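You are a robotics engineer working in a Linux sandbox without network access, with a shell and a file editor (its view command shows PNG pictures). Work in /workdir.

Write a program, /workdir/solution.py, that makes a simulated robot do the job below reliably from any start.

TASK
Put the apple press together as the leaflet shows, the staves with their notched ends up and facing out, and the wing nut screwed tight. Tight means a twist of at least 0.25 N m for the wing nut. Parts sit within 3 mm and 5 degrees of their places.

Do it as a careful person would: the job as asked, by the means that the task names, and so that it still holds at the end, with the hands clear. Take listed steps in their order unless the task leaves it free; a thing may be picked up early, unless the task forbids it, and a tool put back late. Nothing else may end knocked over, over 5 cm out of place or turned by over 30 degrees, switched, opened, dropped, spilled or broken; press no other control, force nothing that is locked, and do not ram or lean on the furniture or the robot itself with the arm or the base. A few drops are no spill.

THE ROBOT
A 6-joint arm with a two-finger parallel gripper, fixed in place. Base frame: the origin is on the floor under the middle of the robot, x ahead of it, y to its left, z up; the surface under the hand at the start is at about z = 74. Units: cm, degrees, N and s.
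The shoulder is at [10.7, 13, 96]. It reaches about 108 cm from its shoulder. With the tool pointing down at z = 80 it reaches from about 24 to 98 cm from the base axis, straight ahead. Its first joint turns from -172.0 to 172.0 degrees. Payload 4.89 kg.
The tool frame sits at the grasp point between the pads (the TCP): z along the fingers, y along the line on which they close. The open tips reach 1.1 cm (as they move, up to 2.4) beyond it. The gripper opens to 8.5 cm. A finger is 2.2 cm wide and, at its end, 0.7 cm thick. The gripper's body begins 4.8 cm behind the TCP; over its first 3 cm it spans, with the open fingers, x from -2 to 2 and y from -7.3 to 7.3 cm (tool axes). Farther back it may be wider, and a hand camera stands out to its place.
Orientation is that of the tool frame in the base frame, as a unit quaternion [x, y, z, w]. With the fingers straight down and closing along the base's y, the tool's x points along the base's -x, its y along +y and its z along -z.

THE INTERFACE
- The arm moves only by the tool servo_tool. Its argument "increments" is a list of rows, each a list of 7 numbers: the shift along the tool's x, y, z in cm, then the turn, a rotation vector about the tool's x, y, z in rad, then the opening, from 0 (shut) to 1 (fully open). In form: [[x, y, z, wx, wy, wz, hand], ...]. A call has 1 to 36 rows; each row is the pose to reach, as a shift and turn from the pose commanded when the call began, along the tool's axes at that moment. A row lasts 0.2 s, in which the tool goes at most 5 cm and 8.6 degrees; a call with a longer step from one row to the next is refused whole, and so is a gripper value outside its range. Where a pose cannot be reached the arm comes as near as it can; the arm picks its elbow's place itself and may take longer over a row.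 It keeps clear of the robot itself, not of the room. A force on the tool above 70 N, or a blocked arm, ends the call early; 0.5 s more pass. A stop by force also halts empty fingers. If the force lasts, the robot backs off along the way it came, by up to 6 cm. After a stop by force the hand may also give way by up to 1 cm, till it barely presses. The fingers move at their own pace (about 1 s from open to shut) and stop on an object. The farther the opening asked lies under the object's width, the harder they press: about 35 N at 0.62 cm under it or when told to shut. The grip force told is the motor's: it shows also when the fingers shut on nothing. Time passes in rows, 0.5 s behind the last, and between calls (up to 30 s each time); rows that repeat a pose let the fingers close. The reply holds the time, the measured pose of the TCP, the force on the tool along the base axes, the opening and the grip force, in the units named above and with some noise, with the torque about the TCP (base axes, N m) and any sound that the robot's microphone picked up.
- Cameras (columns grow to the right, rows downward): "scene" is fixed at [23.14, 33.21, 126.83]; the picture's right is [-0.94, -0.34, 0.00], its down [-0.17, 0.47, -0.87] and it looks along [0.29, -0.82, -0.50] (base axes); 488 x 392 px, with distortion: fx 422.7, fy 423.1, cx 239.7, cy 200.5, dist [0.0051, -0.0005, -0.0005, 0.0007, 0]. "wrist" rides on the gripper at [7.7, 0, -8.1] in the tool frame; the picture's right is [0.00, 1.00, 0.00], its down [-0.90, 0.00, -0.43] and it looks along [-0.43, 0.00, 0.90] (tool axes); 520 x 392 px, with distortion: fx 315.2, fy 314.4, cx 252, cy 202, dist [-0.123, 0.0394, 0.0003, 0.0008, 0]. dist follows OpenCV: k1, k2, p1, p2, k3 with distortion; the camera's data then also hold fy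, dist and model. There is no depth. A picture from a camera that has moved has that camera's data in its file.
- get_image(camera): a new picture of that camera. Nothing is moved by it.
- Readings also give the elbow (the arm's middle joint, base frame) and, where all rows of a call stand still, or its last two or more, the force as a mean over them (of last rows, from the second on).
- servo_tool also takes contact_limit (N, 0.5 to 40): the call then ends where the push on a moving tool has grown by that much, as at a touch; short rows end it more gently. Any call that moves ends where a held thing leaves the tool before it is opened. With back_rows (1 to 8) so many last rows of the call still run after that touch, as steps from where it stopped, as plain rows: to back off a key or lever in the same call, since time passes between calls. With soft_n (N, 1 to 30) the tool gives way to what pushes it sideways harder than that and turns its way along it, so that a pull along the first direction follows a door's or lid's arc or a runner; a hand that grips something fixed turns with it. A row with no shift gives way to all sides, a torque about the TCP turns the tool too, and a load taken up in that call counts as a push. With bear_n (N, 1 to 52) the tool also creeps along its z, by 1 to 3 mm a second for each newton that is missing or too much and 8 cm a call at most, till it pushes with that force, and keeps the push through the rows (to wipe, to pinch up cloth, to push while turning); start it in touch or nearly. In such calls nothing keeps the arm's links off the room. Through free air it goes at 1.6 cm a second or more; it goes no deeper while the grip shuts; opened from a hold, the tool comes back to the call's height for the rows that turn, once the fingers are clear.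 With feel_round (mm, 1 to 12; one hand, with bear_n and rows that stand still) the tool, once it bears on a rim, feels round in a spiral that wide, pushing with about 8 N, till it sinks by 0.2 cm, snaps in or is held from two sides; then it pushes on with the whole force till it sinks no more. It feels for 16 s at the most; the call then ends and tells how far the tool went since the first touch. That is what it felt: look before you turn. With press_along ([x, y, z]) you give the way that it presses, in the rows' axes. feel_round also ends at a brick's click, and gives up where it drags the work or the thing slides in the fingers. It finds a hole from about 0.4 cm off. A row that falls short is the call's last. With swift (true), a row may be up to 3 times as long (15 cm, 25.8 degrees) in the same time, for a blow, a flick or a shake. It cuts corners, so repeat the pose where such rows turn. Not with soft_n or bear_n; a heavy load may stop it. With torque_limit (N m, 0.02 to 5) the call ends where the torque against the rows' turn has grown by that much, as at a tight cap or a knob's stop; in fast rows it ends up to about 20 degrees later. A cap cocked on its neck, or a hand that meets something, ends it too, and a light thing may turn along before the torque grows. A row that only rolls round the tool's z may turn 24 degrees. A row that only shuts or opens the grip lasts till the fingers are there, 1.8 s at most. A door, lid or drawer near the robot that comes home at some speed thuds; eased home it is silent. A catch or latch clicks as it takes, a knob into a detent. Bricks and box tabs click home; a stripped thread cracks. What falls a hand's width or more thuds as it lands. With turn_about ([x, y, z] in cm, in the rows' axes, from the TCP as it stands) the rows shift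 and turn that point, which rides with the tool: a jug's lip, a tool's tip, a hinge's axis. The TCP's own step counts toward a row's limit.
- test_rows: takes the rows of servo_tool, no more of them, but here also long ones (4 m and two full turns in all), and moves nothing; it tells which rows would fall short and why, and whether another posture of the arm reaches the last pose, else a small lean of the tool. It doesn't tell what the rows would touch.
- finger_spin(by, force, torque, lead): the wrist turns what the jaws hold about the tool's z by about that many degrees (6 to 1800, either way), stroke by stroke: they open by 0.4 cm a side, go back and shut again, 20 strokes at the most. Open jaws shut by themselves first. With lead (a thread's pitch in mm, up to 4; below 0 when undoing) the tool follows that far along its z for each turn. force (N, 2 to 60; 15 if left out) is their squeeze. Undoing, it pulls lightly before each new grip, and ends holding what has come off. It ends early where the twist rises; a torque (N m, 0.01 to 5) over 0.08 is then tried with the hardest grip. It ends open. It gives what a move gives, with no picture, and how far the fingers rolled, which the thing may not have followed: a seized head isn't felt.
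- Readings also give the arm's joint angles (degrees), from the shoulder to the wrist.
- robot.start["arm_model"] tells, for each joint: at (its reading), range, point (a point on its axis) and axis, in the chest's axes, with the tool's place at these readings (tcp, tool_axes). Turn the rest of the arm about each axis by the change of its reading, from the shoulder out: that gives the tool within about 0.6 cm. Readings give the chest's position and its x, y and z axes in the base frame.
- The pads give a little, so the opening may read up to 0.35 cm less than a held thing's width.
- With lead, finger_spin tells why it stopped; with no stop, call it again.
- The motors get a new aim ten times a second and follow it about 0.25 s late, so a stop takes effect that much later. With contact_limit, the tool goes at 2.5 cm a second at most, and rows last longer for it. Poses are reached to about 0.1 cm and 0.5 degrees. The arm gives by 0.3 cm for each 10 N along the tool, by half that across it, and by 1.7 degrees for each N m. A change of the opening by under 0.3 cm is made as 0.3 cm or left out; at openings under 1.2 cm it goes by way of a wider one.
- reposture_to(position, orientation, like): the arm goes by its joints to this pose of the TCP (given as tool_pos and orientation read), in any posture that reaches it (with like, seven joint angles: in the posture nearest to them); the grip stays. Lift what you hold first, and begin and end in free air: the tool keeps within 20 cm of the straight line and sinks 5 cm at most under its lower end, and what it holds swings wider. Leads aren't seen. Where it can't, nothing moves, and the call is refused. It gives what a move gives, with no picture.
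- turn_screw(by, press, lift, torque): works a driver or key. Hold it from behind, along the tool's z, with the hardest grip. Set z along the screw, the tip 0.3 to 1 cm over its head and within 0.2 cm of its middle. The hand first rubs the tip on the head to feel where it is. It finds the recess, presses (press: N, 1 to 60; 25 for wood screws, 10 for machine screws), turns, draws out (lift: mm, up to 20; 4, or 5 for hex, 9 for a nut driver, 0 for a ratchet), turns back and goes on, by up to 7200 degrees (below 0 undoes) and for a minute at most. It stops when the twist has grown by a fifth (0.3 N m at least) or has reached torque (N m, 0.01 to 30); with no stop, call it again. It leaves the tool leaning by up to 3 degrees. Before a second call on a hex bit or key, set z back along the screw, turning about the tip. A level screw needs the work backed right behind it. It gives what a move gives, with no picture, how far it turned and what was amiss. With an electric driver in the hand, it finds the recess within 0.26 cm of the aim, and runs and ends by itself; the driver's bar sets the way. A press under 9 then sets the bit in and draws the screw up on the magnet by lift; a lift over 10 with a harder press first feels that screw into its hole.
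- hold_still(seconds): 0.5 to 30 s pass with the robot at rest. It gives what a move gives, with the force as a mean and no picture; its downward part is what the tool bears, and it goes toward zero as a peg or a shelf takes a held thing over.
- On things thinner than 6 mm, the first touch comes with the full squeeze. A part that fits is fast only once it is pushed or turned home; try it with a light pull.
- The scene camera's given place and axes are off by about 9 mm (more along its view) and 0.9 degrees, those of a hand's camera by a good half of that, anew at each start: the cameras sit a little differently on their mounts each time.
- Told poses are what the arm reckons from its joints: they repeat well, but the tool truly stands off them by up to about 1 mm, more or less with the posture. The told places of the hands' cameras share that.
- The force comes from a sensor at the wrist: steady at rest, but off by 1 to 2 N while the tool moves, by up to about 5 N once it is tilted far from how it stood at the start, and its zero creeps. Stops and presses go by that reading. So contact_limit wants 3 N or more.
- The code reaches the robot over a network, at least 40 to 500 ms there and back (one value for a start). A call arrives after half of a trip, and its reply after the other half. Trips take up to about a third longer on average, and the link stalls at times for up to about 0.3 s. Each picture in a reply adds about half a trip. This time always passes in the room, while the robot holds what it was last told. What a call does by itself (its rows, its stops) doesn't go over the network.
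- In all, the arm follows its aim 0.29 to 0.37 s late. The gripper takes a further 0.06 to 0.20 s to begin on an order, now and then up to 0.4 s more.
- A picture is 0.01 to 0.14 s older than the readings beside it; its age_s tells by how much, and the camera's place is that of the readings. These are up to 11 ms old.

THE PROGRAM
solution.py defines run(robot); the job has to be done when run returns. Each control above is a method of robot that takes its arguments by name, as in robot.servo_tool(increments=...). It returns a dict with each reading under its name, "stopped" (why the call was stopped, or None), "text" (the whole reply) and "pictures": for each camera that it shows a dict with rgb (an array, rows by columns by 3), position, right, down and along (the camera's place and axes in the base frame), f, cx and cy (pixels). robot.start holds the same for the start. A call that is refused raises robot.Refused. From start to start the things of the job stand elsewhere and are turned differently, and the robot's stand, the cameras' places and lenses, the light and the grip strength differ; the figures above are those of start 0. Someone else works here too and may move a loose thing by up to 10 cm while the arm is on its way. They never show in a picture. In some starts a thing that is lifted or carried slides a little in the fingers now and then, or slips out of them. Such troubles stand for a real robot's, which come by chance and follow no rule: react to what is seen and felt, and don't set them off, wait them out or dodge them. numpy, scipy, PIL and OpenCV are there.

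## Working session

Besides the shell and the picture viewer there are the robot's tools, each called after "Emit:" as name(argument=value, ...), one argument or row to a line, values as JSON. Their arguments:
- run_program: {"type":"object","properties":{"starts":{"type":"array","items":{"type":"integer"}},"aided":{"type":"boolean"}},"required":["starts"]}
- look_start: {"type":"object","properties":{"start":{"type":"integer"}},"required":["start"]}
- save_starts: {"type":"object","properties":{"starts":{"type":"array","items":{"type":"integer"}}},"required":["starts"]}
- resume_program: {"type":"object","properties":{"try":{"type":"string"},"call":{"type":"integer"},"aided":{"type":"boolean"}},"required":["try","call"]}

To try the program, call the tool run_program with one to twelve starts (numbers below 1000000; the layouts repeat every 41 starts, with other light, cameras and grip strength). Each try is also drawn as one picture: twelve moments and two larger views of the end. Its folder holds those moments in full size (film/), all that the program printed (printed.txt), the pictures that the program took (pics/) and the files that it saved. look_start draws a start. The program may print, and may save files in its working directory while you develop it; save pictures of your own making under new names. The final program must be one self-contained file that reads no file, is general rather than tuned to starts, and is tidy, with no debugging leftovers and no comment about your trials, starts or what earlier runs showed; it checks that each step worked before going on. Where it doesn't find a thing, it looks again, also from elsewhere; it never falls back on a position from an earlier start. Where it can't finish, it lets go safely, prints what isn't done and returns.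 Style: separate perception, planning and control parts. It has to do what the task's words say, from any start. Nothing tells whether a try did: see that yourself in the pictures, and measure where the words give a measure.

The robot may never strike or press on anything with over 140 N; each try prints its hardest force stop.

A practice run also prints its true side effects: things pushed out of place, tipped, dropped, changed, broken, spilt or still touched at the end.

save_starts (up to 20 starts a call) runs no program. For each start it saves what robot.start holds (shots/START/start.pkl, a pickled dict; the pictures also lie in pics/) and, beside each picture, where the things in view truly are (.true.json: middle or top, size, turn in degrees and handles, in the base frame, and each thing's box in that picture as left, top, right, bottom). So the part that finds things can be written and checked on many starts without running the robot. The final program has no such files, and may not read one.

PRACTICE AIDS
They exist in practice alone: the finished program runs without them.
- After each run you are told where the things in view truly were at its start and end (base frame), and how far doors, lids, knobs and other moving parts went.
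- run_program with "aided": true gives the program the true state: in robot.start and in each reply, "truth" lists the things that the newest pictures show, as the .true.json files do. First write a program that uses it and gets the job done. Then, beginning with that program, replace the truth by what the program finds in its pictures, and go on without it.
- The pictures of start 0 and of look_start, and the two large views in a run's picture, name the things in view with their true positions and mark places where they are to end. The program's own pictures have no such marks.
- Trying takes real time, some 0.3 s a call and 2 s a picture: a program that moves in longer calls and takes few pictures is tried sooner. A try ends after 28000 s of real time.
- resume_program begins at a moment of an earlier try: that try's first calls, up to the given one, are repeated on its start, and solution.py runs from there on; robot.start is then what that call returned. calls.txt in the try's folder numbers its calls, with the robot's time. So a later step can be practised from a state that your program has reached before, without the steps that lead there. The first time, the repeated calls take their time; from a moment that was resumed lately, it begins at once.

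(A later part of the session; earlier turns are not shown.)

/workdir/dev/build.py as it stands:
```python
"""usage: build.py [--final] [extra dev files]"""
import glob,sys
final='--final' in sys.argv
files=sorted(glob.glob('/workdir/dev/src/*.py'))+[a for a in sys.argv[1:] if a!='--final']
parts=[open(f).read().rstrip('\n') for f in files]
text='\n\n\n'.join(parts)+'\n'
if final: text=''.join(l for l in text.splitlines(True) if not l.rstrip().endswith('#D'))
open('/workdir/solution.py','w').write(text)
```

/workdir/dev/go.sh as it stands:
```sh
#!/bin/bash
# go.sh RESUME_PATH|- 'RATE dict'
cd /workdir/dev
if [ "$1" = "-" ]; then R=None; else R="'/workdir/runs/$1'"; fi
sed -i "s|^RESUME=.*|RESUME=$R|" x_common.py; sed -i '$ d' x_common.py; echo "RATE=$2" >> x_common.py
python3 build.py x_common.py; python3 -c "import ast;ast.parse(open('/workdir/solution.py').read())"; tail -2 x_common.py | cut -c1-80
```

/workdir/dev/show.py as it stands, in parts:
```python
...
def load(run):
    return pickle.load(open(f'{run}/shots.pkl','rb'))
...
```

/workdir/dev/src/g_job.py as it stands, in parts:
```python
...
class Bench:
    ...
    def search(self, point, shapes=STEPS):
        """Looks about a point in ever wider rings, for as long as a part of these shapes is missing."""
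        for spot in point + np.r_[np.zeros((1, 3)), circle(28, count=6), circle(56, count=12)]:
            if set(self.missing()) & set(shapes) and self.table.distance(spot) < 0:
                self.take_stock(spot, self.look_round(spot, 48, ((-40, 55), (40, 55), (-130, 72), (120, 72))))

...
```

```bash
cd /workdir; sed -n 261,520p dev/src/g_job.py; cat dev/x_common.py
```

```text
            self.shunned.append(planned)
            raise Setback(f"found no way to the {part.shape.name}")
        try:
            move = self.approach(part, move)
            slack = to_twist(inverse(arm.pose) @ part.pose @ move.hold) * [1, 0, 1, 0, 1, 0]
            arm.set_jaws(0)
            say(arm, "shut")  #D
            if abs(arm.opening - move.grasp.width) > 0.5:
                arm.set_jaws(jaws)
                raise Setback(f"the fingers did not close squarely on the {part.shape.name}", part.middle)
        except Setback:
            self.shunned.append(planned)
            arm.glide(clear)
            raise
        self.bench.loose.remove(part)
        self.move, arm.load = move, Load(part.shape, from_twist(slack) @ inverse(move.hold), arm.opening)
        sabotage(self, "lift")  #D
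        arm.glide(raised(arm.aim, 2.5), 1.0)

    def bring(self, move, doubt):
        """Carries the load to just above its target, looking at both; returns the tool's pose for the target."""
        arm, bench, load = self.arm, self.bench, self.arm.load
        height = self.height_over(load.shape, move)
        if not bench.travel(raised(move.target, height) @ inverse(load.pose)):
            self.shunned.append(move.target @ move.hold)
            raise Setback(f"found no way to carry the {load.shape.name}")
        sabotage(self, "over")  #D
        picture = arm.picture()
        keep("held", load.shape, [picture], bench.things(), load.pose)  #D
        if move.final and load.shape is STAVE and load.turn_round(picture, bench.things()):
            self.move = move._replace(hold=inverse(load.pose))
            raise Setback("the stave was taken the wrong way round")
        share = load.follow(picture, bench.things(), doubt)
        if not move.final:
            return move.target @ inverse(load.pose)
        if share < 0.2:
            raise Setback(f"the {load.shape.name} is not in the fingers as it was taken")
        change = bench.sight_base(picture)
        if height > move.entry + 2:
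            arm.glide(raised(move.target, move.entry + 1.5) @ inverse(load.pose))
            change = bench.sight_base(arm.picture())
        return change @ move.target @ inverse(load.pose)

    def lower(self, goal, entry, pushes=4):
        """Lowers the load by touch toward a goal, pushing a little harder at each stop; returns how far short it ends."""
        arm, stops = self.arm, 0
        arm.line_up(raised(goal, entry + 0.6), arm.load.pose[:3, 3])
        short, unloaded = entry + 0.6, arm.reading["contact_force"][2]
        while stops < pushes and short > -1.2:
            if short > entry - 0.5 > 0.3:
                stopped = arm.feel_toward(raised(arm.aim, entry - 0.8 - short), 0.2, 4 + 3 * stops)
            elif short > 1.2:
                stopped = arm.feel_toward(raised(arm.aim, 0.6 - short), 0.5, 7 + 2 * stops)
            else:
                stopped = arm.feel_toward(raised(arm.aim, -1.5 - short), 0.2, 5 + 2 * stops)
            short, stops = arm.pose[2, 3] - goal[2, 3], stops + stopped
            say(arm, "down %s" % loc(goal @ arm.load.pose, arm.pose @ arm.load.pose))  #D
            if stopped and short < 0.3 or arm.reading["contact_force"][2] > unloaded + 12:
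                break
        return short

    def seat(self, move):
        """Lowers the load into its place; where it lands on a rim, looks again and feels round for the way in."""
        arm, name = self.arm, self.arm.load.shape.name
        for k, offset in enumerate(PROBES):
            if not offset.any():
                goal = self.bring(move, float(k == 0))
            short = self.lower(shift(*move.target[:3, :3] @ offset) @ goal, move.entry, 2 if offset.any() else 4)
            log("   seat %d short %.2f" % (k, short), "err", (inverse(flat(0, 0, heading_of(goal), 0))[:3, :3] @ off(goal @ arm.load.pose, arm.pose @ arm.load.pose)[:3])[:2])  #D
            if -1.0 < short < min(0.55 * move.entry, 0.8):
                return
            arm.glide(raised(arm.pose, move.entry + 0.8 - short), 1.0)
        self.shunned.append(move.target @ move.hold)
        raise Setback(f"the {name} would not go into its place", self.bench.base.middle)

    def release(self, move):
        """Lets go of the load and draws the hand back; returns the part."""
        arm = self.arm
        part, arm.load = Thing(arm.load.shape, move.target), None
        (self.bench.mounted if move.final else self.bench.loose).append(part)
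        arm.set_jaws(jaws_round(move.grasp, False))
        arm.glide(arm.aim @ shift(z=-STAND_OFF))
        return part

    def put_down(self, move):
        """Sets the load down on the table."""
        self.lower(self.bring(move, 1), move.entry)
        part = self.release(move)
        if lean_of(part.pose) > 1:
            self.bench.loose.remove(part)
            self.bench.review(part.middle)

    def put_on(self, move):
        """Puts the load on the press, and looks whether it stays there."""
        arm, bench = self.arm, self.bench
        self.seat(move)
        part = self.release(move)
        picture = arm.picture()
        overlay("%04d_left" % picture.time, picture, [part], others=bench.things(part))  #D
        if belied(part, [picture], bench.things(part), 0.2):
            bench.mounted.remove(part)
            bench.review(part.middle)
            if part.shape in bench.missing():
                bench.mounted.append(part)

    def screw_on(self, move):
        """Sets the nut on the spindle and turns it, stroke by stroke, until it is tight."""
        arm, bench = self.arm, self.bench
        targets = move.target @ spins(10)
        roll = joints_for(targets @ inverse(arm.load.pose))[:, 5]
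        self.seat(move._replace(target=targets[np.nan_to_num(np.abs(roll + 155), nan=360).argmin()]))
        turned, stroke, tight = 0, 250, False
        for _ in range(30):
            start = arm.pose
            stopped = arm.roll(stroke, bear_n=4, soft_n=2, torque_limit=0.2)
            turned += wrap(heading_of(start) - heading_of(arm.pose) - stroke / 2) + stroke / 2
            say(arm, "turn %.0f %s %s" % (turned, off(start, arm.pose)[:3], arm.reading["wrist_torque"]))  #D
            if arm.load:
                top = arm.pose[2, 3] + PITCH * turned / 360
                self.try_thread(turned if stopped else 0)
            if stopped and (tight := self.tighten()):
                break
            depth, stroke = min(0.15 + PITCH * turned / 360, THREAD_START - NUT_SEAT), 180
            self.regrip((start[:2, 3] + arm.pose[:2, 3]) / 2, top - depth)
        arm.set_jaws(NUT_SPAN + 1.4)
        arm.glide(raised(arm.aim, STAND_OFF))
        if not tight:
            raise Setback("the wing nut does not get tight", bench.base.middle)
        log("   tight after", turned)  #D
        if abs(0.15 + PITCH * turned / 360 - (THREAD_START - NUT_SEAT)) > 0.3:
            self.doubts.append("The wing nut got tight at another height than that of its seat.")
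        bench.mounted.append(Thing(NUT, flat(*bench.base.pose[:2, 3], heading_of(arm.pose) + 90, TABLE + NUT_SEAT)))

    def try_thread(self, bound_after):
        """Pulls lightly at the nut, which is no load any more if the thread holds it.

        A nut that bound after so many degrees of its first stroke sits cocked, and is first turned back.
        """
        arm = self.arm
        if bound_after:
            arm.roll(-bound_after - 20, soft_n=2)
        seated = arm.pose
        if not arm.feel_toward(raised(seated, 0.9), 0.1, 8):
            raise Setback("the wing nut did not take the thread")
        say(arm, "pull %s" % off(seated, arm.pose))  #D
        arm.load = None
        arm.glide(seated)

    def regrip(self, centre, height):
        """Lets go of the nut and takes it again half a turn back, if the wrist has room for that."""
        arm = self.arm
        upright = flat(*centre, heading_of(arm.pose), height) @ turn("x", 180)
        back = 180 if arm.reading["joint angles"][-1] > 15 else 0
        arm.set_jaws(NUT_SPAN + 1.4)
        arm.fly([upright @ turn("z", -angle) for angle in range(0, back + 1, 20)])
        arm.set_jaws(0)

    def tighten(self):
        """Turns on in small steps; returns whether the twist has become enough."""
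        for _ in range(10):
            self.arm.roll(3)
            log("   twist", self.arm.reading["wrist_torque"])  #D
            if self.arm.reading["wrist_torque"][2] > TIGHT:
                return True
        return False

    def empty_hand(self):
        """Puts a load that could not be mounted down on the table."""
        for move in self.planner(self.arm.load.shape).set_aside(self.move):
            return self.put_down(move)
        raise Setback(f"found no place to put the {self.arm.load.shape.name} down")

    def mount(self, shape):
        """Gets one more part of a shape onto the press; returns whether it is there."""
        arm, bench, count, where = self.arm, self.bench, len(self.bench.mounted), None
        self.shunned = []
        for attempt in range(TRIES):
            try:
                if where is not None:
                    point, where = where, None
                    bench.review(point)
                    bench.search(point, [shape])
                if arm.load:
                    self.empty_hand()
                self.take(*self.choose(shape, attempt < 3))
                if not self.move.final:
                    self.put_down(self.move)
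                elif shape is NUT:
                    self.screw_on(self.move)
                else:
                    self.put_on(self.move)
            except Setback as setback:
                print(f"Setback: {setback}")
                where = setback.where
                say(arm, "at %s" % arm.pose[:3, 3])  #D
            if len(bench.mounted) > count:
                return True
        return False

    def assemble(self):
        """Does the steps in their order, as far as they can be done."""
        if self.bench.base or self.bench.survey(bearing(aim_of(self.robot.start["pictures"]["scene"]))):
            for shape in STEPS[len(self.bench.mounted):]:
                save_state(self)  #D
                if not self.mount(shape):
                    break

    def let_go(self):
        """Sets the load down on a free spot, or else on whatever is under it."""
        arm = self.arm
        try:
            self.empty_hand()
        except Setback as setback:
            print(f"Setback: {setback}")
        if arm.load:
            arm.feel_toward(raised(arm.aim, TABLE - arm.aim[2, 3]), 0.5, 6)
            arm.load = None
            arm.set_jaws(jaws_round(self.move.grasp, False))
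            arm.glide(arm.aim @ shift(z=-STAND_OFF))

    def finish(self):
        """Leaves the hand empty and clear of the press, and looks at the result."""
        bench = self.bench
        if self.arm.load:
            self.let_go()
        if bench.mounted:
            pictures = bench.look_round(bench.base.pose[:3, 3], 45, SIDES[:2])
            self.doubts += [f"The {part.shape.name} is not seen in its place." for part in bench.mounted
                            if belied(part, pictures, bench.things(part), 0.15)]

    def report(self):
        left = [shape.name for shape in STEPS[len(self.bench.mounted):]]
        lines = self.doubts + ["Not mounted: " + ", ".join(left)] * bool(left)
        return "\n".join(lines) or "The press is put together and its wing nut is tight."


def run(robot):
    robot = Counted(robot)  #D
    job = Job(robot)
    resume(job)  #D
    for stage in (job.assemble, job.finish):
        try:
            stage()
        except (Setback, robot.Refused) as setback:
            print(f"Setback: {setback}")
    print(job.report())
    print(" " * 1600)  #D
import pickle,time
np.set_printoptions(precision=2,suppress=True,linewidth=170)
log=print
def overlay(name,pic,things,held=(),others=(),k=2):
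    E=[Edges(pic,t,2,others,False) for t in things]+[Edges(pic,t,2,others,True) for t in held]
    im=cv2.resize(pic.raw[:,:,::-1].copy(),None,fx=k,fy=k,interpolation=cv2.INTER_CUBIC)
    for e in E:
        if not len(e.points): continue
        for p,r,w in zip(pic.lens(carry(e.view(),e.points)),np.abs(e.misfit()),e.weight):
            cv2.circle(im,tuple(np.round(((p+.5)*k-.5)*8).astype(int).tolist()),8,(0,255,0) if r<1 and w>.5 else (255,0,255),-1,cv2.LINE_AA,3)
    cv2.imwrite(name+'.jpg',im)
def off(a,b):
    d=inverse(a)@b; t=to_twist(d); return np.r_[b[:3,3]-a[:3,3],np.degrees(a[:3,:3]@t[3:])]
def loc(a,b):
    t=to_twist(inverse(a)@b); return np.r_[t[:3],np.degrees(t[3:])]
def say(arm,tag):
    r=arm.reading; print('  ',tag,'t',r['t'],'STOP' if 'as much as was asked' in (r['stopped'] or '') else r['stopped'] or '',r['contact_force'],r['opening'],r.get('sound',''))
SHAPES={s.name:s for s in (BASE,STAVE,STRAINER,HOOP,FOLLOWER,BLOCK,COLLAR,NUT,LEAFLET,HOLDER)}
class Counted:
    def __init__(s,robot): s.r,s.n,s.start,s.Refused=robot,0,robot.start,robot.Refused
    def __getattr__(s,k):
        def f(**a):
            s.n+=1
            if k=='servo_tool' and FUSE[0] is not None:
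                rows=a['increments']
                if 'contact_limit' in a or rows[0][6]>0: FUSE[0]=None
                elif len(rows)<=FUSE[0]: FUSE[0]-=len(rows)
                else:
                    n=FUSE[0]; FUSE[0]=None; s.n+=1
                    rows=[list(r) for r in rows[:n+3]]; rows+=[list(rows[-1])]*(n+3-len(rows))
                    for r in rows[n:]: r[6]=min(1,(FUSE[1]+2.0)/8.5)
                    s.r.servo_tool(increments=rows)
                    r=dict(s.r.servo_tool(increments=[[0]*7]*3)); r['stopped']='SABOTAGE'; print('SABOTAGE',FUSE[2],np.array(r['tool_pos'])); return r
            r=getattr(s.r,k)(**a)
            if k=='get_image' and 'truth' in r: TRUTH.append(r['truth']); del TRUTH[:-4]
            return r
        return f
FUSE=[None,0,'']; TRUTH=[]
def true_near(thing):
    T=[t for L in TRUTH for t in L if thing.shape.name in str(t.get('name',''))and 'holder' not in t['name']]
    c=[np.array(t.get('centre',t.get('middle'))) for t in T]
    return 'off %.2f'%min([np.linalg.norm(x-thing.middle) for x in c]+[99])
def save_state(job):
    b,a=job.bench,job.arm
    pack=lambda L:[(t.shape.name,t.pose) for t in L]
    pickle.dump(dict(base=b.base.pose,mounted=pack(b.mounted),loose=pack(b.loose),scenery=pack(b.scenery),mount=a.eye.mount,grey=a.eye.grey,aim=a.aim,jaws=a.jaws,n=a.robot.n,
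        table=b.table.corners,clutter=b.clutter[0].shape.__dict__),open('state_%d.pkl'%a.robot.n,'wb'))
    print('STATE',a.robot.n,'t',a.reading['t'])
def load_state(job,path):
    d=pickle.load(open(path,'rb')); b,a=job.bench,job.arm
    un=lambda L:[Thing(SHAPES[n],p) for n,p in L]
    b.base=Thing(BASE,d['base']); b.mounted,b.loose,b.scenery=un(d['mounted']),un(d['loose']),un(d['scenery']); b.table=Solid(d['table'])
    a.eye.mount,a.eye.grey,a.aim,a.jaws=d['mount'],d['grey'],d['aim'],d['jaws']
    if hasattr(a.robot,'n'): a.robot.n=d['n']
    c=Clutter.__new__(Clutter); c.__dict__.update(d['clutter']); b.clutter=[Thing(c,np.eye(4))]
RESUME=None
def resume(job):
    if RESUME:
        load_state(job,RESUME); a=job.arm
        if gap(a.aim,a.pose)[0]>.5: a.aim,a.samples,a.jaws=a.pose,0,0.0
KEPT=[0]
def keep(tag,shape,pictures,things,extra):
    KEPT[0]+=1
    P=[dict({k:v for k,v in p.__dict__.items() if k not in('maps','eye','load','raw')},png=cv2.imencode('.png',p.raw)[1],load=p.load and (p.load.shape.name,p.load.pose)) for p in pictures]
    if P: pickle.dump(dict(shape=shape.name,pictures=P,mount=pictures[0].eye.mount,grey=pictures[0].eye.grey,things=[(t.shape.name,t.pose) for t in things],extra=extra),open('%s_%04d_%d.pkl'%(tag,Picture.time,KEPT[0]),'wb'))
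def unkeep(path):
    d=pickle.load(open(path,'rb')); eye=Eye(); eye.mount,eye.grey=d['mount'],d['grey']; P=[]
    for q in d['pictures']:
        p=Picture.__new__(Picture); p.__dict__.update(q); p.eye,p.maps,p.raw=eye,{},cv2.imdecode(q['png'],1); p.time=0
        p.load=q['load'] and Thing(SHAPES[q['load'][0]],q['load'][1]); P.append(p)
    return SHAPES[d['shape']],P,[Thing(SHAPES[n],p) for n,p in d['things']],d['extra']
RATE={}
DROPS={}
def sabotage(job,when):
    a=job.arm; k=len(job.bench.mounted)
    if when!='lift' or not RATE or DROPS.get(k): return
    rng=np.random.default_rng([int(abs(a.robot.start['tool_pos'][0])*1000),int(a.reading['t']*10)]); DROPS[k]=1
    if rng.random()<RATE.get(a.load.shape.name,RATE['*']): FUSE[:]=int(rng.integers(*RATE['rows'])),a.load.width,a.load.shape.name
RATE={}
```

```bash
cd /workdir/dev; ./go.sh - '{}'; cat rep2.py
```

```text
    if rng.random()<RATE.get(a.load.shape.name,RATE['*']): FUSE[:]=int(rng.integ
RATE={}
"""only the troubles of runs: rep2.py NNN [start]"""
import sys,glob,re
for d in sorted(glob.glob('/workdir/runs/%s_start%s'%(sys.argv[1],sys.argv[2] if len(sys.argv)>2 else '*')),key=lambda d:int(d.split('start')[1])):
    print('==',d.split('/')[-1],end=''); seen={}; t=0; busy=False
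    for l in open(d+'/printed.txt'):
        l=l.strip(); m=re.match(r'(\w[\w ]*) \[.*cost ([\d.inf]+) (\w+) lean (\d+)',l); n=re.search(r' t (\d+)',l); t=n[1] if n else t
        o=''
        if m:
            if busy or m[3]!='True': o=' <%s %s%s/%s>'%(m[1][:6],'' if m[3]=='True' else 'H',m[2],m[4])
        elif l.startswith('STATE'): busy=False; st=l.split()[1]
        elif l.startswith('SABO'): o='\n SAB z%.0f'%float(re.findall(r'[\d.]+',l)[-1])
        elif l.startswith('Setback'):
            busy=True; o=('' if 'slipped' in l else '\n')+' [%s@%s] '%(st if 'st' in dir() else '',t)+l[9:75].replace('slipped out of the fingers','OUT')
            seen[l]=seen.get(l,0)+1
            if 'no way' in l and seen[l]>1: o='.'; busy=False
        elif l.startswith('hunt'):
            v=re.findall(r'-?\d+\.?\d*',l); o=' {%s %s z%.1f d%s%s}'%(l.split()[1][:6],v[0],float(v[3]),','.join('%.1f'%float(x) for x in v[4:7]).replace('-0.0','0').replace('0.0','0'),' FREE' if 'free' in l else '')
        elif l.startswith('found'): o=' '+l.split()[-1]
        elif l.startswith('seat') and l.split()[1]!='0': o=' seat%s:%s'%(l.split()[1],l.split()[3])
        elif l.startswith(('Not','The ','Trace','NOTE')) or 'Error' in l: o='\n '+l[:120]
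        print(o,end='')
    print()
```

Emit:
run_program(
  starts=[36,27],
  aided=true,
)

```text
start 36: the program ran to its end; ended at 737 s after 425 calls; force stops 0; side effects: none; picture: runs/033_start36/film.png
truly, at the start (base frame, cm): press base middle [38.7, -60.4, 84.0], turned 43.0 degrees; oak stave middle [20.7, -48.6, 79.5], turned -51.0 degrees; oak stave middle [24.9, -53.3, 79.5], turned -165.0 degrees; oak stave middle [75.0, -43.2, 79.5], turned 161.0 degrees; oak stave middle [61.9, -61.0, 79.5], turned 167.0 degrees; oak stave middle [41.9, -41.3, 79.5], turned -179.0 degrees; oak stave middle [69.6, -54.8, 79.5], turned -148.0 degrees; oak stave middle [72.2, -37.1, 79.5], turned 36.0 degrees; oak stave middle [34.7, -42.9, 79.5], turned -130.0 degrees; steel strainer middle [30.2, -80.5, 75.2], turned 8.0 degrees; iron hoop middle [-1.6, -86.6, 74.9], turned -81.0 degrees; beech follower middle [18.8, -95.1, 78.6], turned 149.0 degrees; pressing block middle [50.3, -34.0, 75.2], turned 166.0 degrees; brass collar middle [51.4, -21.7, 74.6], turned 172.0 degrees; wing nut middle [71.7, -28.5, 75.2], turned -121.0 degrees; stave holder middle [55.2, -45.2, 75.3], turned -135.0 degrees
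truly, at the end (base frame, cm): press base middle [38.7, -60.4, 84.0], turned 43.0 degrees; oak stave middle [37.7, -65.6, 82.5], turned -2.0 degrees; oak stave middle [31.8, -59.3, 82.5], turned -92.0 degrees; oak stave middle [44.0, -59.8, 82.5], turned 88.0 degrees; oak stave middle [42.3, -55.4, 82.5], turned 133.0 degrees; oak stave middle [33.4, -63.7, 82.5], turned -47.0 degrees; oak stave middle [42.0, -64.0, 82.5], turned 43.0 degrees; oak stave middle [38.1, -53.5, 82.5], turned 178.0 degrees; oak stave middle [33.8, -55.1, 82.5], turned -137.0 degrees; iron hoop middle [37.9, -59.6, 86.5], turned 43.0 degrees; beech follower middle [37.8, -59.5, 84.0], turned 168.0 degrees; pressing block middle [37.9, -59.6, 89.8], turned -137.0 degrees; brass collar middle [37.9, -59.5, 91.6], turned -144.0 degrees; wing nut middle [37.9, -59.6, 93.9], turned -21.0 degrees
0.15 -0.03 -0.11] [0.0, -0.02, 0.05] t 703.9  [-3.4, 1.1, 3.8] 5.58 
   turn 2051 [-0.24 -0.03 -0.1 ] [-0.02, 0.06, 0.04] t 712.6  [-3.0, 2.3, 3.2] 5.58 
   turn 2172 [-0.05 -0.04 -0.1 ] [0.01, 0.08, -0.31] t 722.3 stopped in row 9: the torque grew by the amount asked; the commanded pose is now the measured one [0.4, 0.9, 0.1] 5.58 
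   twist [-0.02, -0.06, 0.4]
   twist [0.02, -0.03, 0.44]
   tight after 2171.510982993328
    support strainer 0.00 of 0
    support stave 0.41 of 74
    support stave 0.35 of 76
    support stave 0.37 of 124
    support stave 0.59 of 67
    support stave 0.54 of 118
    support stave 0.52 of 69
    support stave 0.53 of 55
    support stave 0.60 of 116
    support hoop 0.89 of 379
    support follower 0.88 of 43
    support block 0.67 of 149
    support collar 0.23 of 44
    support wing nut 0.90 of 106
The press is put together and its wing nut is tight.

start 27: the program ran to its end; ended at 1167 s after 550 calls; force stops 0; side effects: none; picture: runs/033_start27/film.png
truly, at the start (base frame, cm): press base middle [63.2, -13.8, 84.0], turned -86.0 degrees; oak stave middle [87.5, 5.4, 79.5], turned -36.0 degrees; oak stave middle [62.3, 14.4, 79.5], turned -2.0 degrees; oak stave middle [85.6, 22.2, 79.5], turned -2.0 degrees; oak stave middle [90.1, 29.5, 79.5], turned 169.0 degrees; oak stave middle [69.9, 26.6, 79.5], turned 3.0 degrees; oak stave middle [93.3, 10.9, 79.5], turned 21.0 degrees; oak stave middle [64.3, 21.2, 79.5], turned 98.0 degrees; oak stave middle [79.5, -6.7, 79.5], turned -63.0 degrees; steel strainer middle [84.4, -29.6, 75.2], turned -92.0 degrees; iron hoop middle [58.8, -50.2, 74.9], turned -114.0 degrees; beech follower middle [85.3, -47.9, 78.6], turned -21.0 degrees; pressing block middle [56.3, 7.5, 75.2], turned -154.0 degrees; brass collar middle [59.4, 28.2, 74.6], turned -179.0 degrees; wing nut middle [67.0, 3.0, 75.2], turned 85.0 degrees; stave holder middle [76.0, 12.0, 75.3], turned -90.0 degrees
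truly, at the end (base frame, cm): press base middle [63.2, -13.8, 84.0], turned -86.0 degrees; oak stave middle [68.3, -9.1, 82.5], turned 138.0 degrees; oak stave middle [68.9, -17.7, 82.5], turned 48.0 degrees; oak stave middle [58.3, -14.0, 82.5], turned -87.0 degrees; oak stave middle [64.7, -19.8, 82.5], turned 4.0 degrees; oak stave middle [70.4, -13.3, 82.5], turned 93.0 degrees; oak stave middle [59.8, -9.7, 82.5], turned -131.0 degrees; oak stave middle [63.9, -7.6, 82.5], turned -177.0 degrees; oak stave middle [60.3, -18.2, 82.5], turned -41.0 degrees; steel strainer middle [64.4, -13.6, 78.2], turned 153.0 degrees; iron hoop middle [64.3, -13.8, 86.5], turned -86.0 degrees; beech follower middle [64.4, -13.7, 84.0], turned 138.0 degrees; pressing block middle [64.3, -13.6, 89.8], turned -87.0 degrees; brass collar middle [64.4, -13.7, 91.6], turned 99.0 degrees; wing nut middle [64.3, -13.7, 93.9], turned -152.0 degrees
.55 
   turn 1870 [-0.07 -0.09 -0.07] [0.07, -0.16, 0.03] t 1128.7  [-5.0, -1.1, 3.8] 5.55 
   turn 2050 [-0.07 -0.12 -0.08] [0.08, -0.12, 0.02] t 1139.5  [-1.3, -0.1, 4.5] 5.55 
   turn 2174 [ 0.03 -0.1  -0.08] [-0.02, -0.12, -0.42] t 1149.7 stopped in row 9: the torque grew by the amount asked; the commanded pose is now the measured one [-0.2, 0.2, -0.3] 5.55 
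   twist [0.01, -0.17, 0.53]
   tight after 2173.79421081378
    support strainer 0.00 of 0
    support stave 0.35 of 125
    support stave 0.51 of 64
    support stave 0.30 of 59
    support stave 0.51 of 83
    support stave 0.57 of 117
    support stave 0.48 of 53
    support stave 0.49 of 115
    support stave 0.38 of 76
    support hoop 0.86 of 381
    support follower 0.93 of 42
    support block 0.79 of 145
    support collar 0.37 of 46
    support wing nut 0.90 of 103
The press is put together and its wing nut is tight.
```

```bash
cd /workdir/dev; python3 rep2.py 033
```

```text
== 033_start27 [58@153] the stave OUT {stave 1.10 z74.7 d-1.0,0,0} {stave 1.11 z74.6 d-1.0,0,0 FREE} 0.13 <stave 0.5/40> <stave H5.8/22> <wing n H4.8/38> [400@885] the wing nut OUT {wing 1.16 z75.2 d0.3,-1.0,0 FREE} {wing 1.16 z75.2 d0.3,-1.0,0 FREE} 0.12 <wing n H3.0/45> <wing n 0.0/0>
 The press is put together and its wing nut is tight.
== 033_start36 <wing n H3.0/45>
 The press is put together and its wing nut is tight.
```

View /workdir/runs/033_start27/film.png

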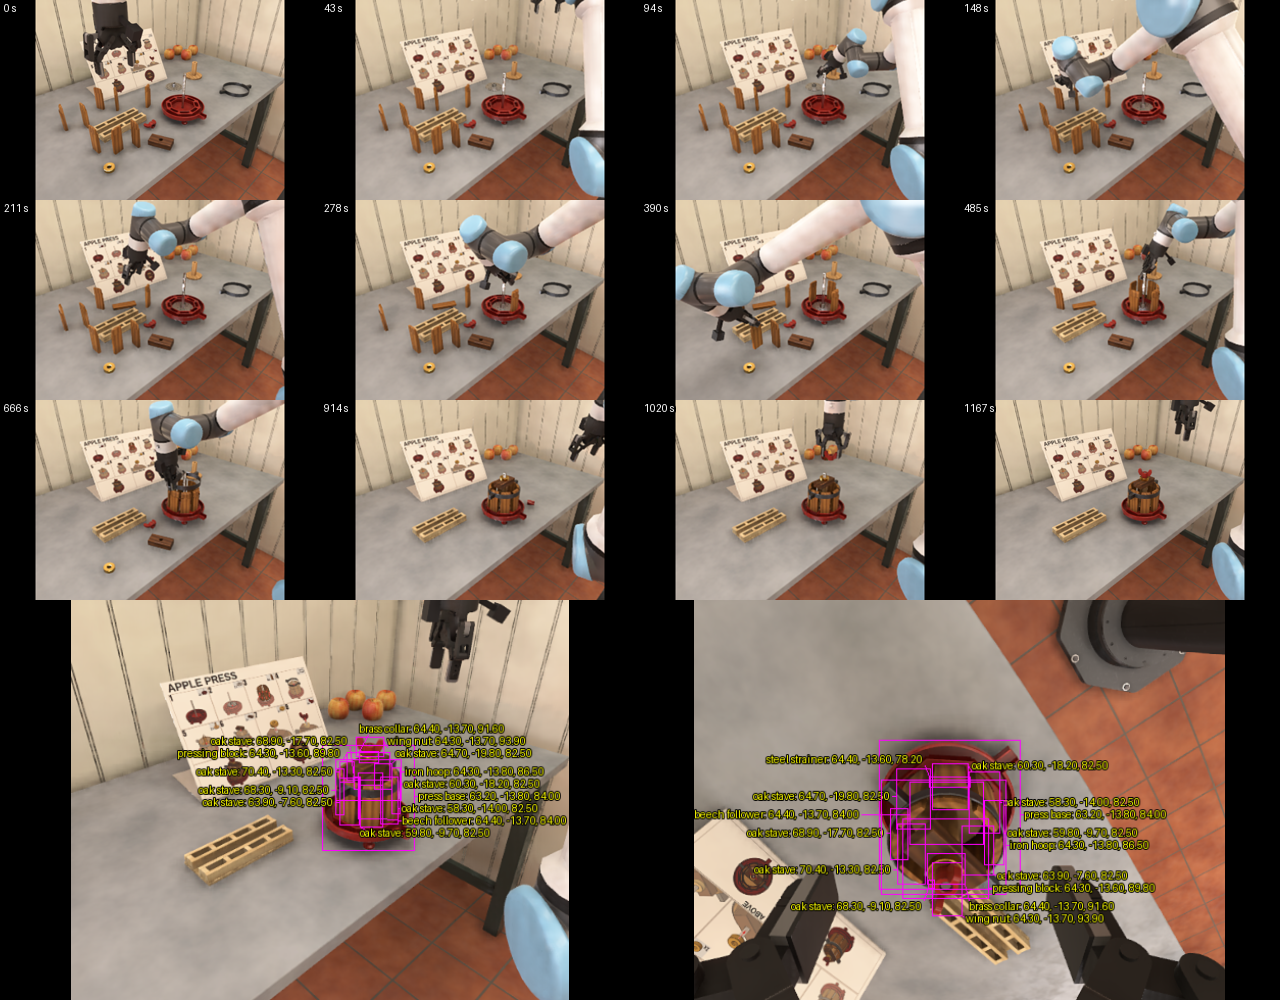

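```bash
cd /workdir/dev; cp -r src src_v3; python3 build.py --final; awk 'length>120{print FILENAME": "FNR": "length}' ../solution.py; python3 -m pyflakes ../solution.py 2>&1 | head; python3 - <<'E'
import ast,re,collections
s=open('/workdir/solution.py').read(); t=ast.parse(s)
names=collections.Counter(re.findall(r'[A-Za-z_]\w*',s))
for n in ast.walk(t):
    if isinstance(n,(ast.FunctionDef,ast.ClassDef)) and names[n.name]<2: print('unused def',n.name)
    if isinstance(n,ast.Name) and isinstance(n.ctx,ast.Store) and names[n.id]<2: print('unused name',n.id,n.lineno)
    if isinstance(n,ast.Attribute) and isinstance(n.ctx,ast.Store) and names[n.attr]<2: print('unused attr',n.attr,n.lineno)
    if isinstance(n,ast.FunctionDef):
        used={m.id for m in ast.walk(n) if isinstance(m,ast.Name) and isinstance(m.ctx,ast.Load)}
        for a in n.args.args:
            if a.arg not in used and a.arg!='self': print('unused arg',n.name,a.arg)
        for m in ast.walk(n):
            if isinstance(m,ast.Name) and isinstance(m.ctx,ast.Store) and m.id not in used and m.id!='_': print('unused local',n.name,m.id)
        if not ast.get_docstring(n) and n.end_lineno-n.lineno>8 and n.name!='__init__': print('no doc',n.name,n.end_lineno-n.lineno)
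E
wc ../solution.py; grep -n '"#D"\|#D' ../solution.py | head
```

```text
../solution.py: 222: 122
../solution.py: 327: 122
../solution.py: 667: 129
../solution.py: 855: 132
../solution.py: 884: 122
../solution.py: 892: 125
../solution.py: 954: 133
../solution.py: 1120: 121
../solution.py: 1143: 121
../solution.py: 1229: 125
../solution.py: 1239: 129
../solution.py: 1259: 121
../solution.py: 1285: 125
../solution.py: 1304: 134
../solution.py: 1349: 122
../solution.py: 1461: 122
../solution.py: 1675: 124
../solution.py: 1706: 123
../solution.py: 1752: 128
../solution.py: 1777: 125
../solution.py: 1817: 139
../solution.py: 1870: 139
../solution.py: 1940: 122
python3.13: No module named pyflakes
no doc make_stave 10
no doc make_map 29
unused local candidates score
unused local candidates score
unused local candidates score
unused local result mark
no doc vias 9
unused local sight_base share
unused name mark 955
  2130  12553 105391 ../solution.py
```

```bash
cd /workdir/runs; python3 - <<'E'
import glob,re,pickle,numpy as np
for d in sorted(glob.glob('02[3-9]_start*')+glob.glob('03*_start*')):
    L=open(d+'/printed.txt').read().split('\n'); st=sorted(glob.glob(d+'/state_*.pkl'))
    if not st: continue
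    base=pickle.load(open(st[0],'rb'))['base'][:3,3]; sab=False
    for i,l in enumerate(L):
        m=re.match(r'(\w[\w ]*) \[(.*)\] cost',l)
        if m: p=np.array(m[2].split(),float); 
        if l.strip().startswith('shut'): t0=float(re.search(r' t ([\d.]+)',l)[1]); sab=False
        if 'SABOTAGE' in l: sab=True
        if 'slipped out' in l and not sab:
            m=re.search(r'at \[(.*?)\] t ([\d.]+)',L[i+1]); q=np.array(m[1].split(),float)
            print(d,l[13:22],'dt %.1f'%(float(m[2])-t0),'from pick %.0f'%np.hypot(*(q-p)[:2]),'to base %.0f'%np.hypot(*(q-base)[:2]),'z %.0f'%q[2])
E
```

```text
023_start3 stave sli dt 1.4 from pick 0 to base 44 z 88
023_start3 stave sli dt 1.4 from pick 0 to base 44 z 88
024_start5 strainer  dt 4.0 from pick 1 to base 22 z 95
024_start5 hoop slip dt 2.0 from pick 9 to base 17 z 79
024_start8 stave sli dt 3.3 from pick 1 to base 45 z 111
024_start8 follower  dt 3.4 from pick 1 to base 32 z 104
025_start16 strainer  dt 4.0 from pick 6 to base 15 z 102
025_start16 stave sli dt 4.7 from pick 8 to base 20 z 106
025_start16 stave sli dt 1.5 from pick 0 to base 33 z 88
025_start19 stave sli dt 8.9 from pick 7 to base 8 z 97
029_start26 stave sli dt 1.6 from pick 1 to base 16 z 88
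030_start26 stave sli dt 1.3 from pick 0 to base 45 z 88
030_start26 hoop slip dt 3.3 from pick 9 to base 30 z 92
030_start26 collar sl dt 3.5 from pick 0 to base 22 z 97
030_start27 strainer  dt 5.0 from pick 1 to base 24 z 107
030_start27 stave sli dt 1.6 from pick 1 to base 30 z 88
030_start27 wing nut  dt 5.2 from pick 1 to base 26 z 102
030_start29 strainer  dt 5.6 from pick 3 to base 20 z 104
030_start29 stave sli dt 1.5 from pick 1 to base 39 z 88
031_start27 wing nut  dt 5.0 from pick 1 to base 24 z 102
032_start38 stave sli dt 2.8 from pick 2 to base 23 z 92
032_start38 stave sli dt 1.5 from pick 1 to base 19 z 88
032_start38 stave sli dt 4.5 from pick 16 to base 42 z 112
032_start38 collar sl dt 3.1 from pick 0 to base 25 z 97
032_start39 block sli dt 3.9 from pick 0 to base 29 z 79
033_start27 stave sli dt 1.6 from pick 1 to base 30 z 88
033_start27 wing nut  dt 4.9 from pick 0 to base 27 z 97
```

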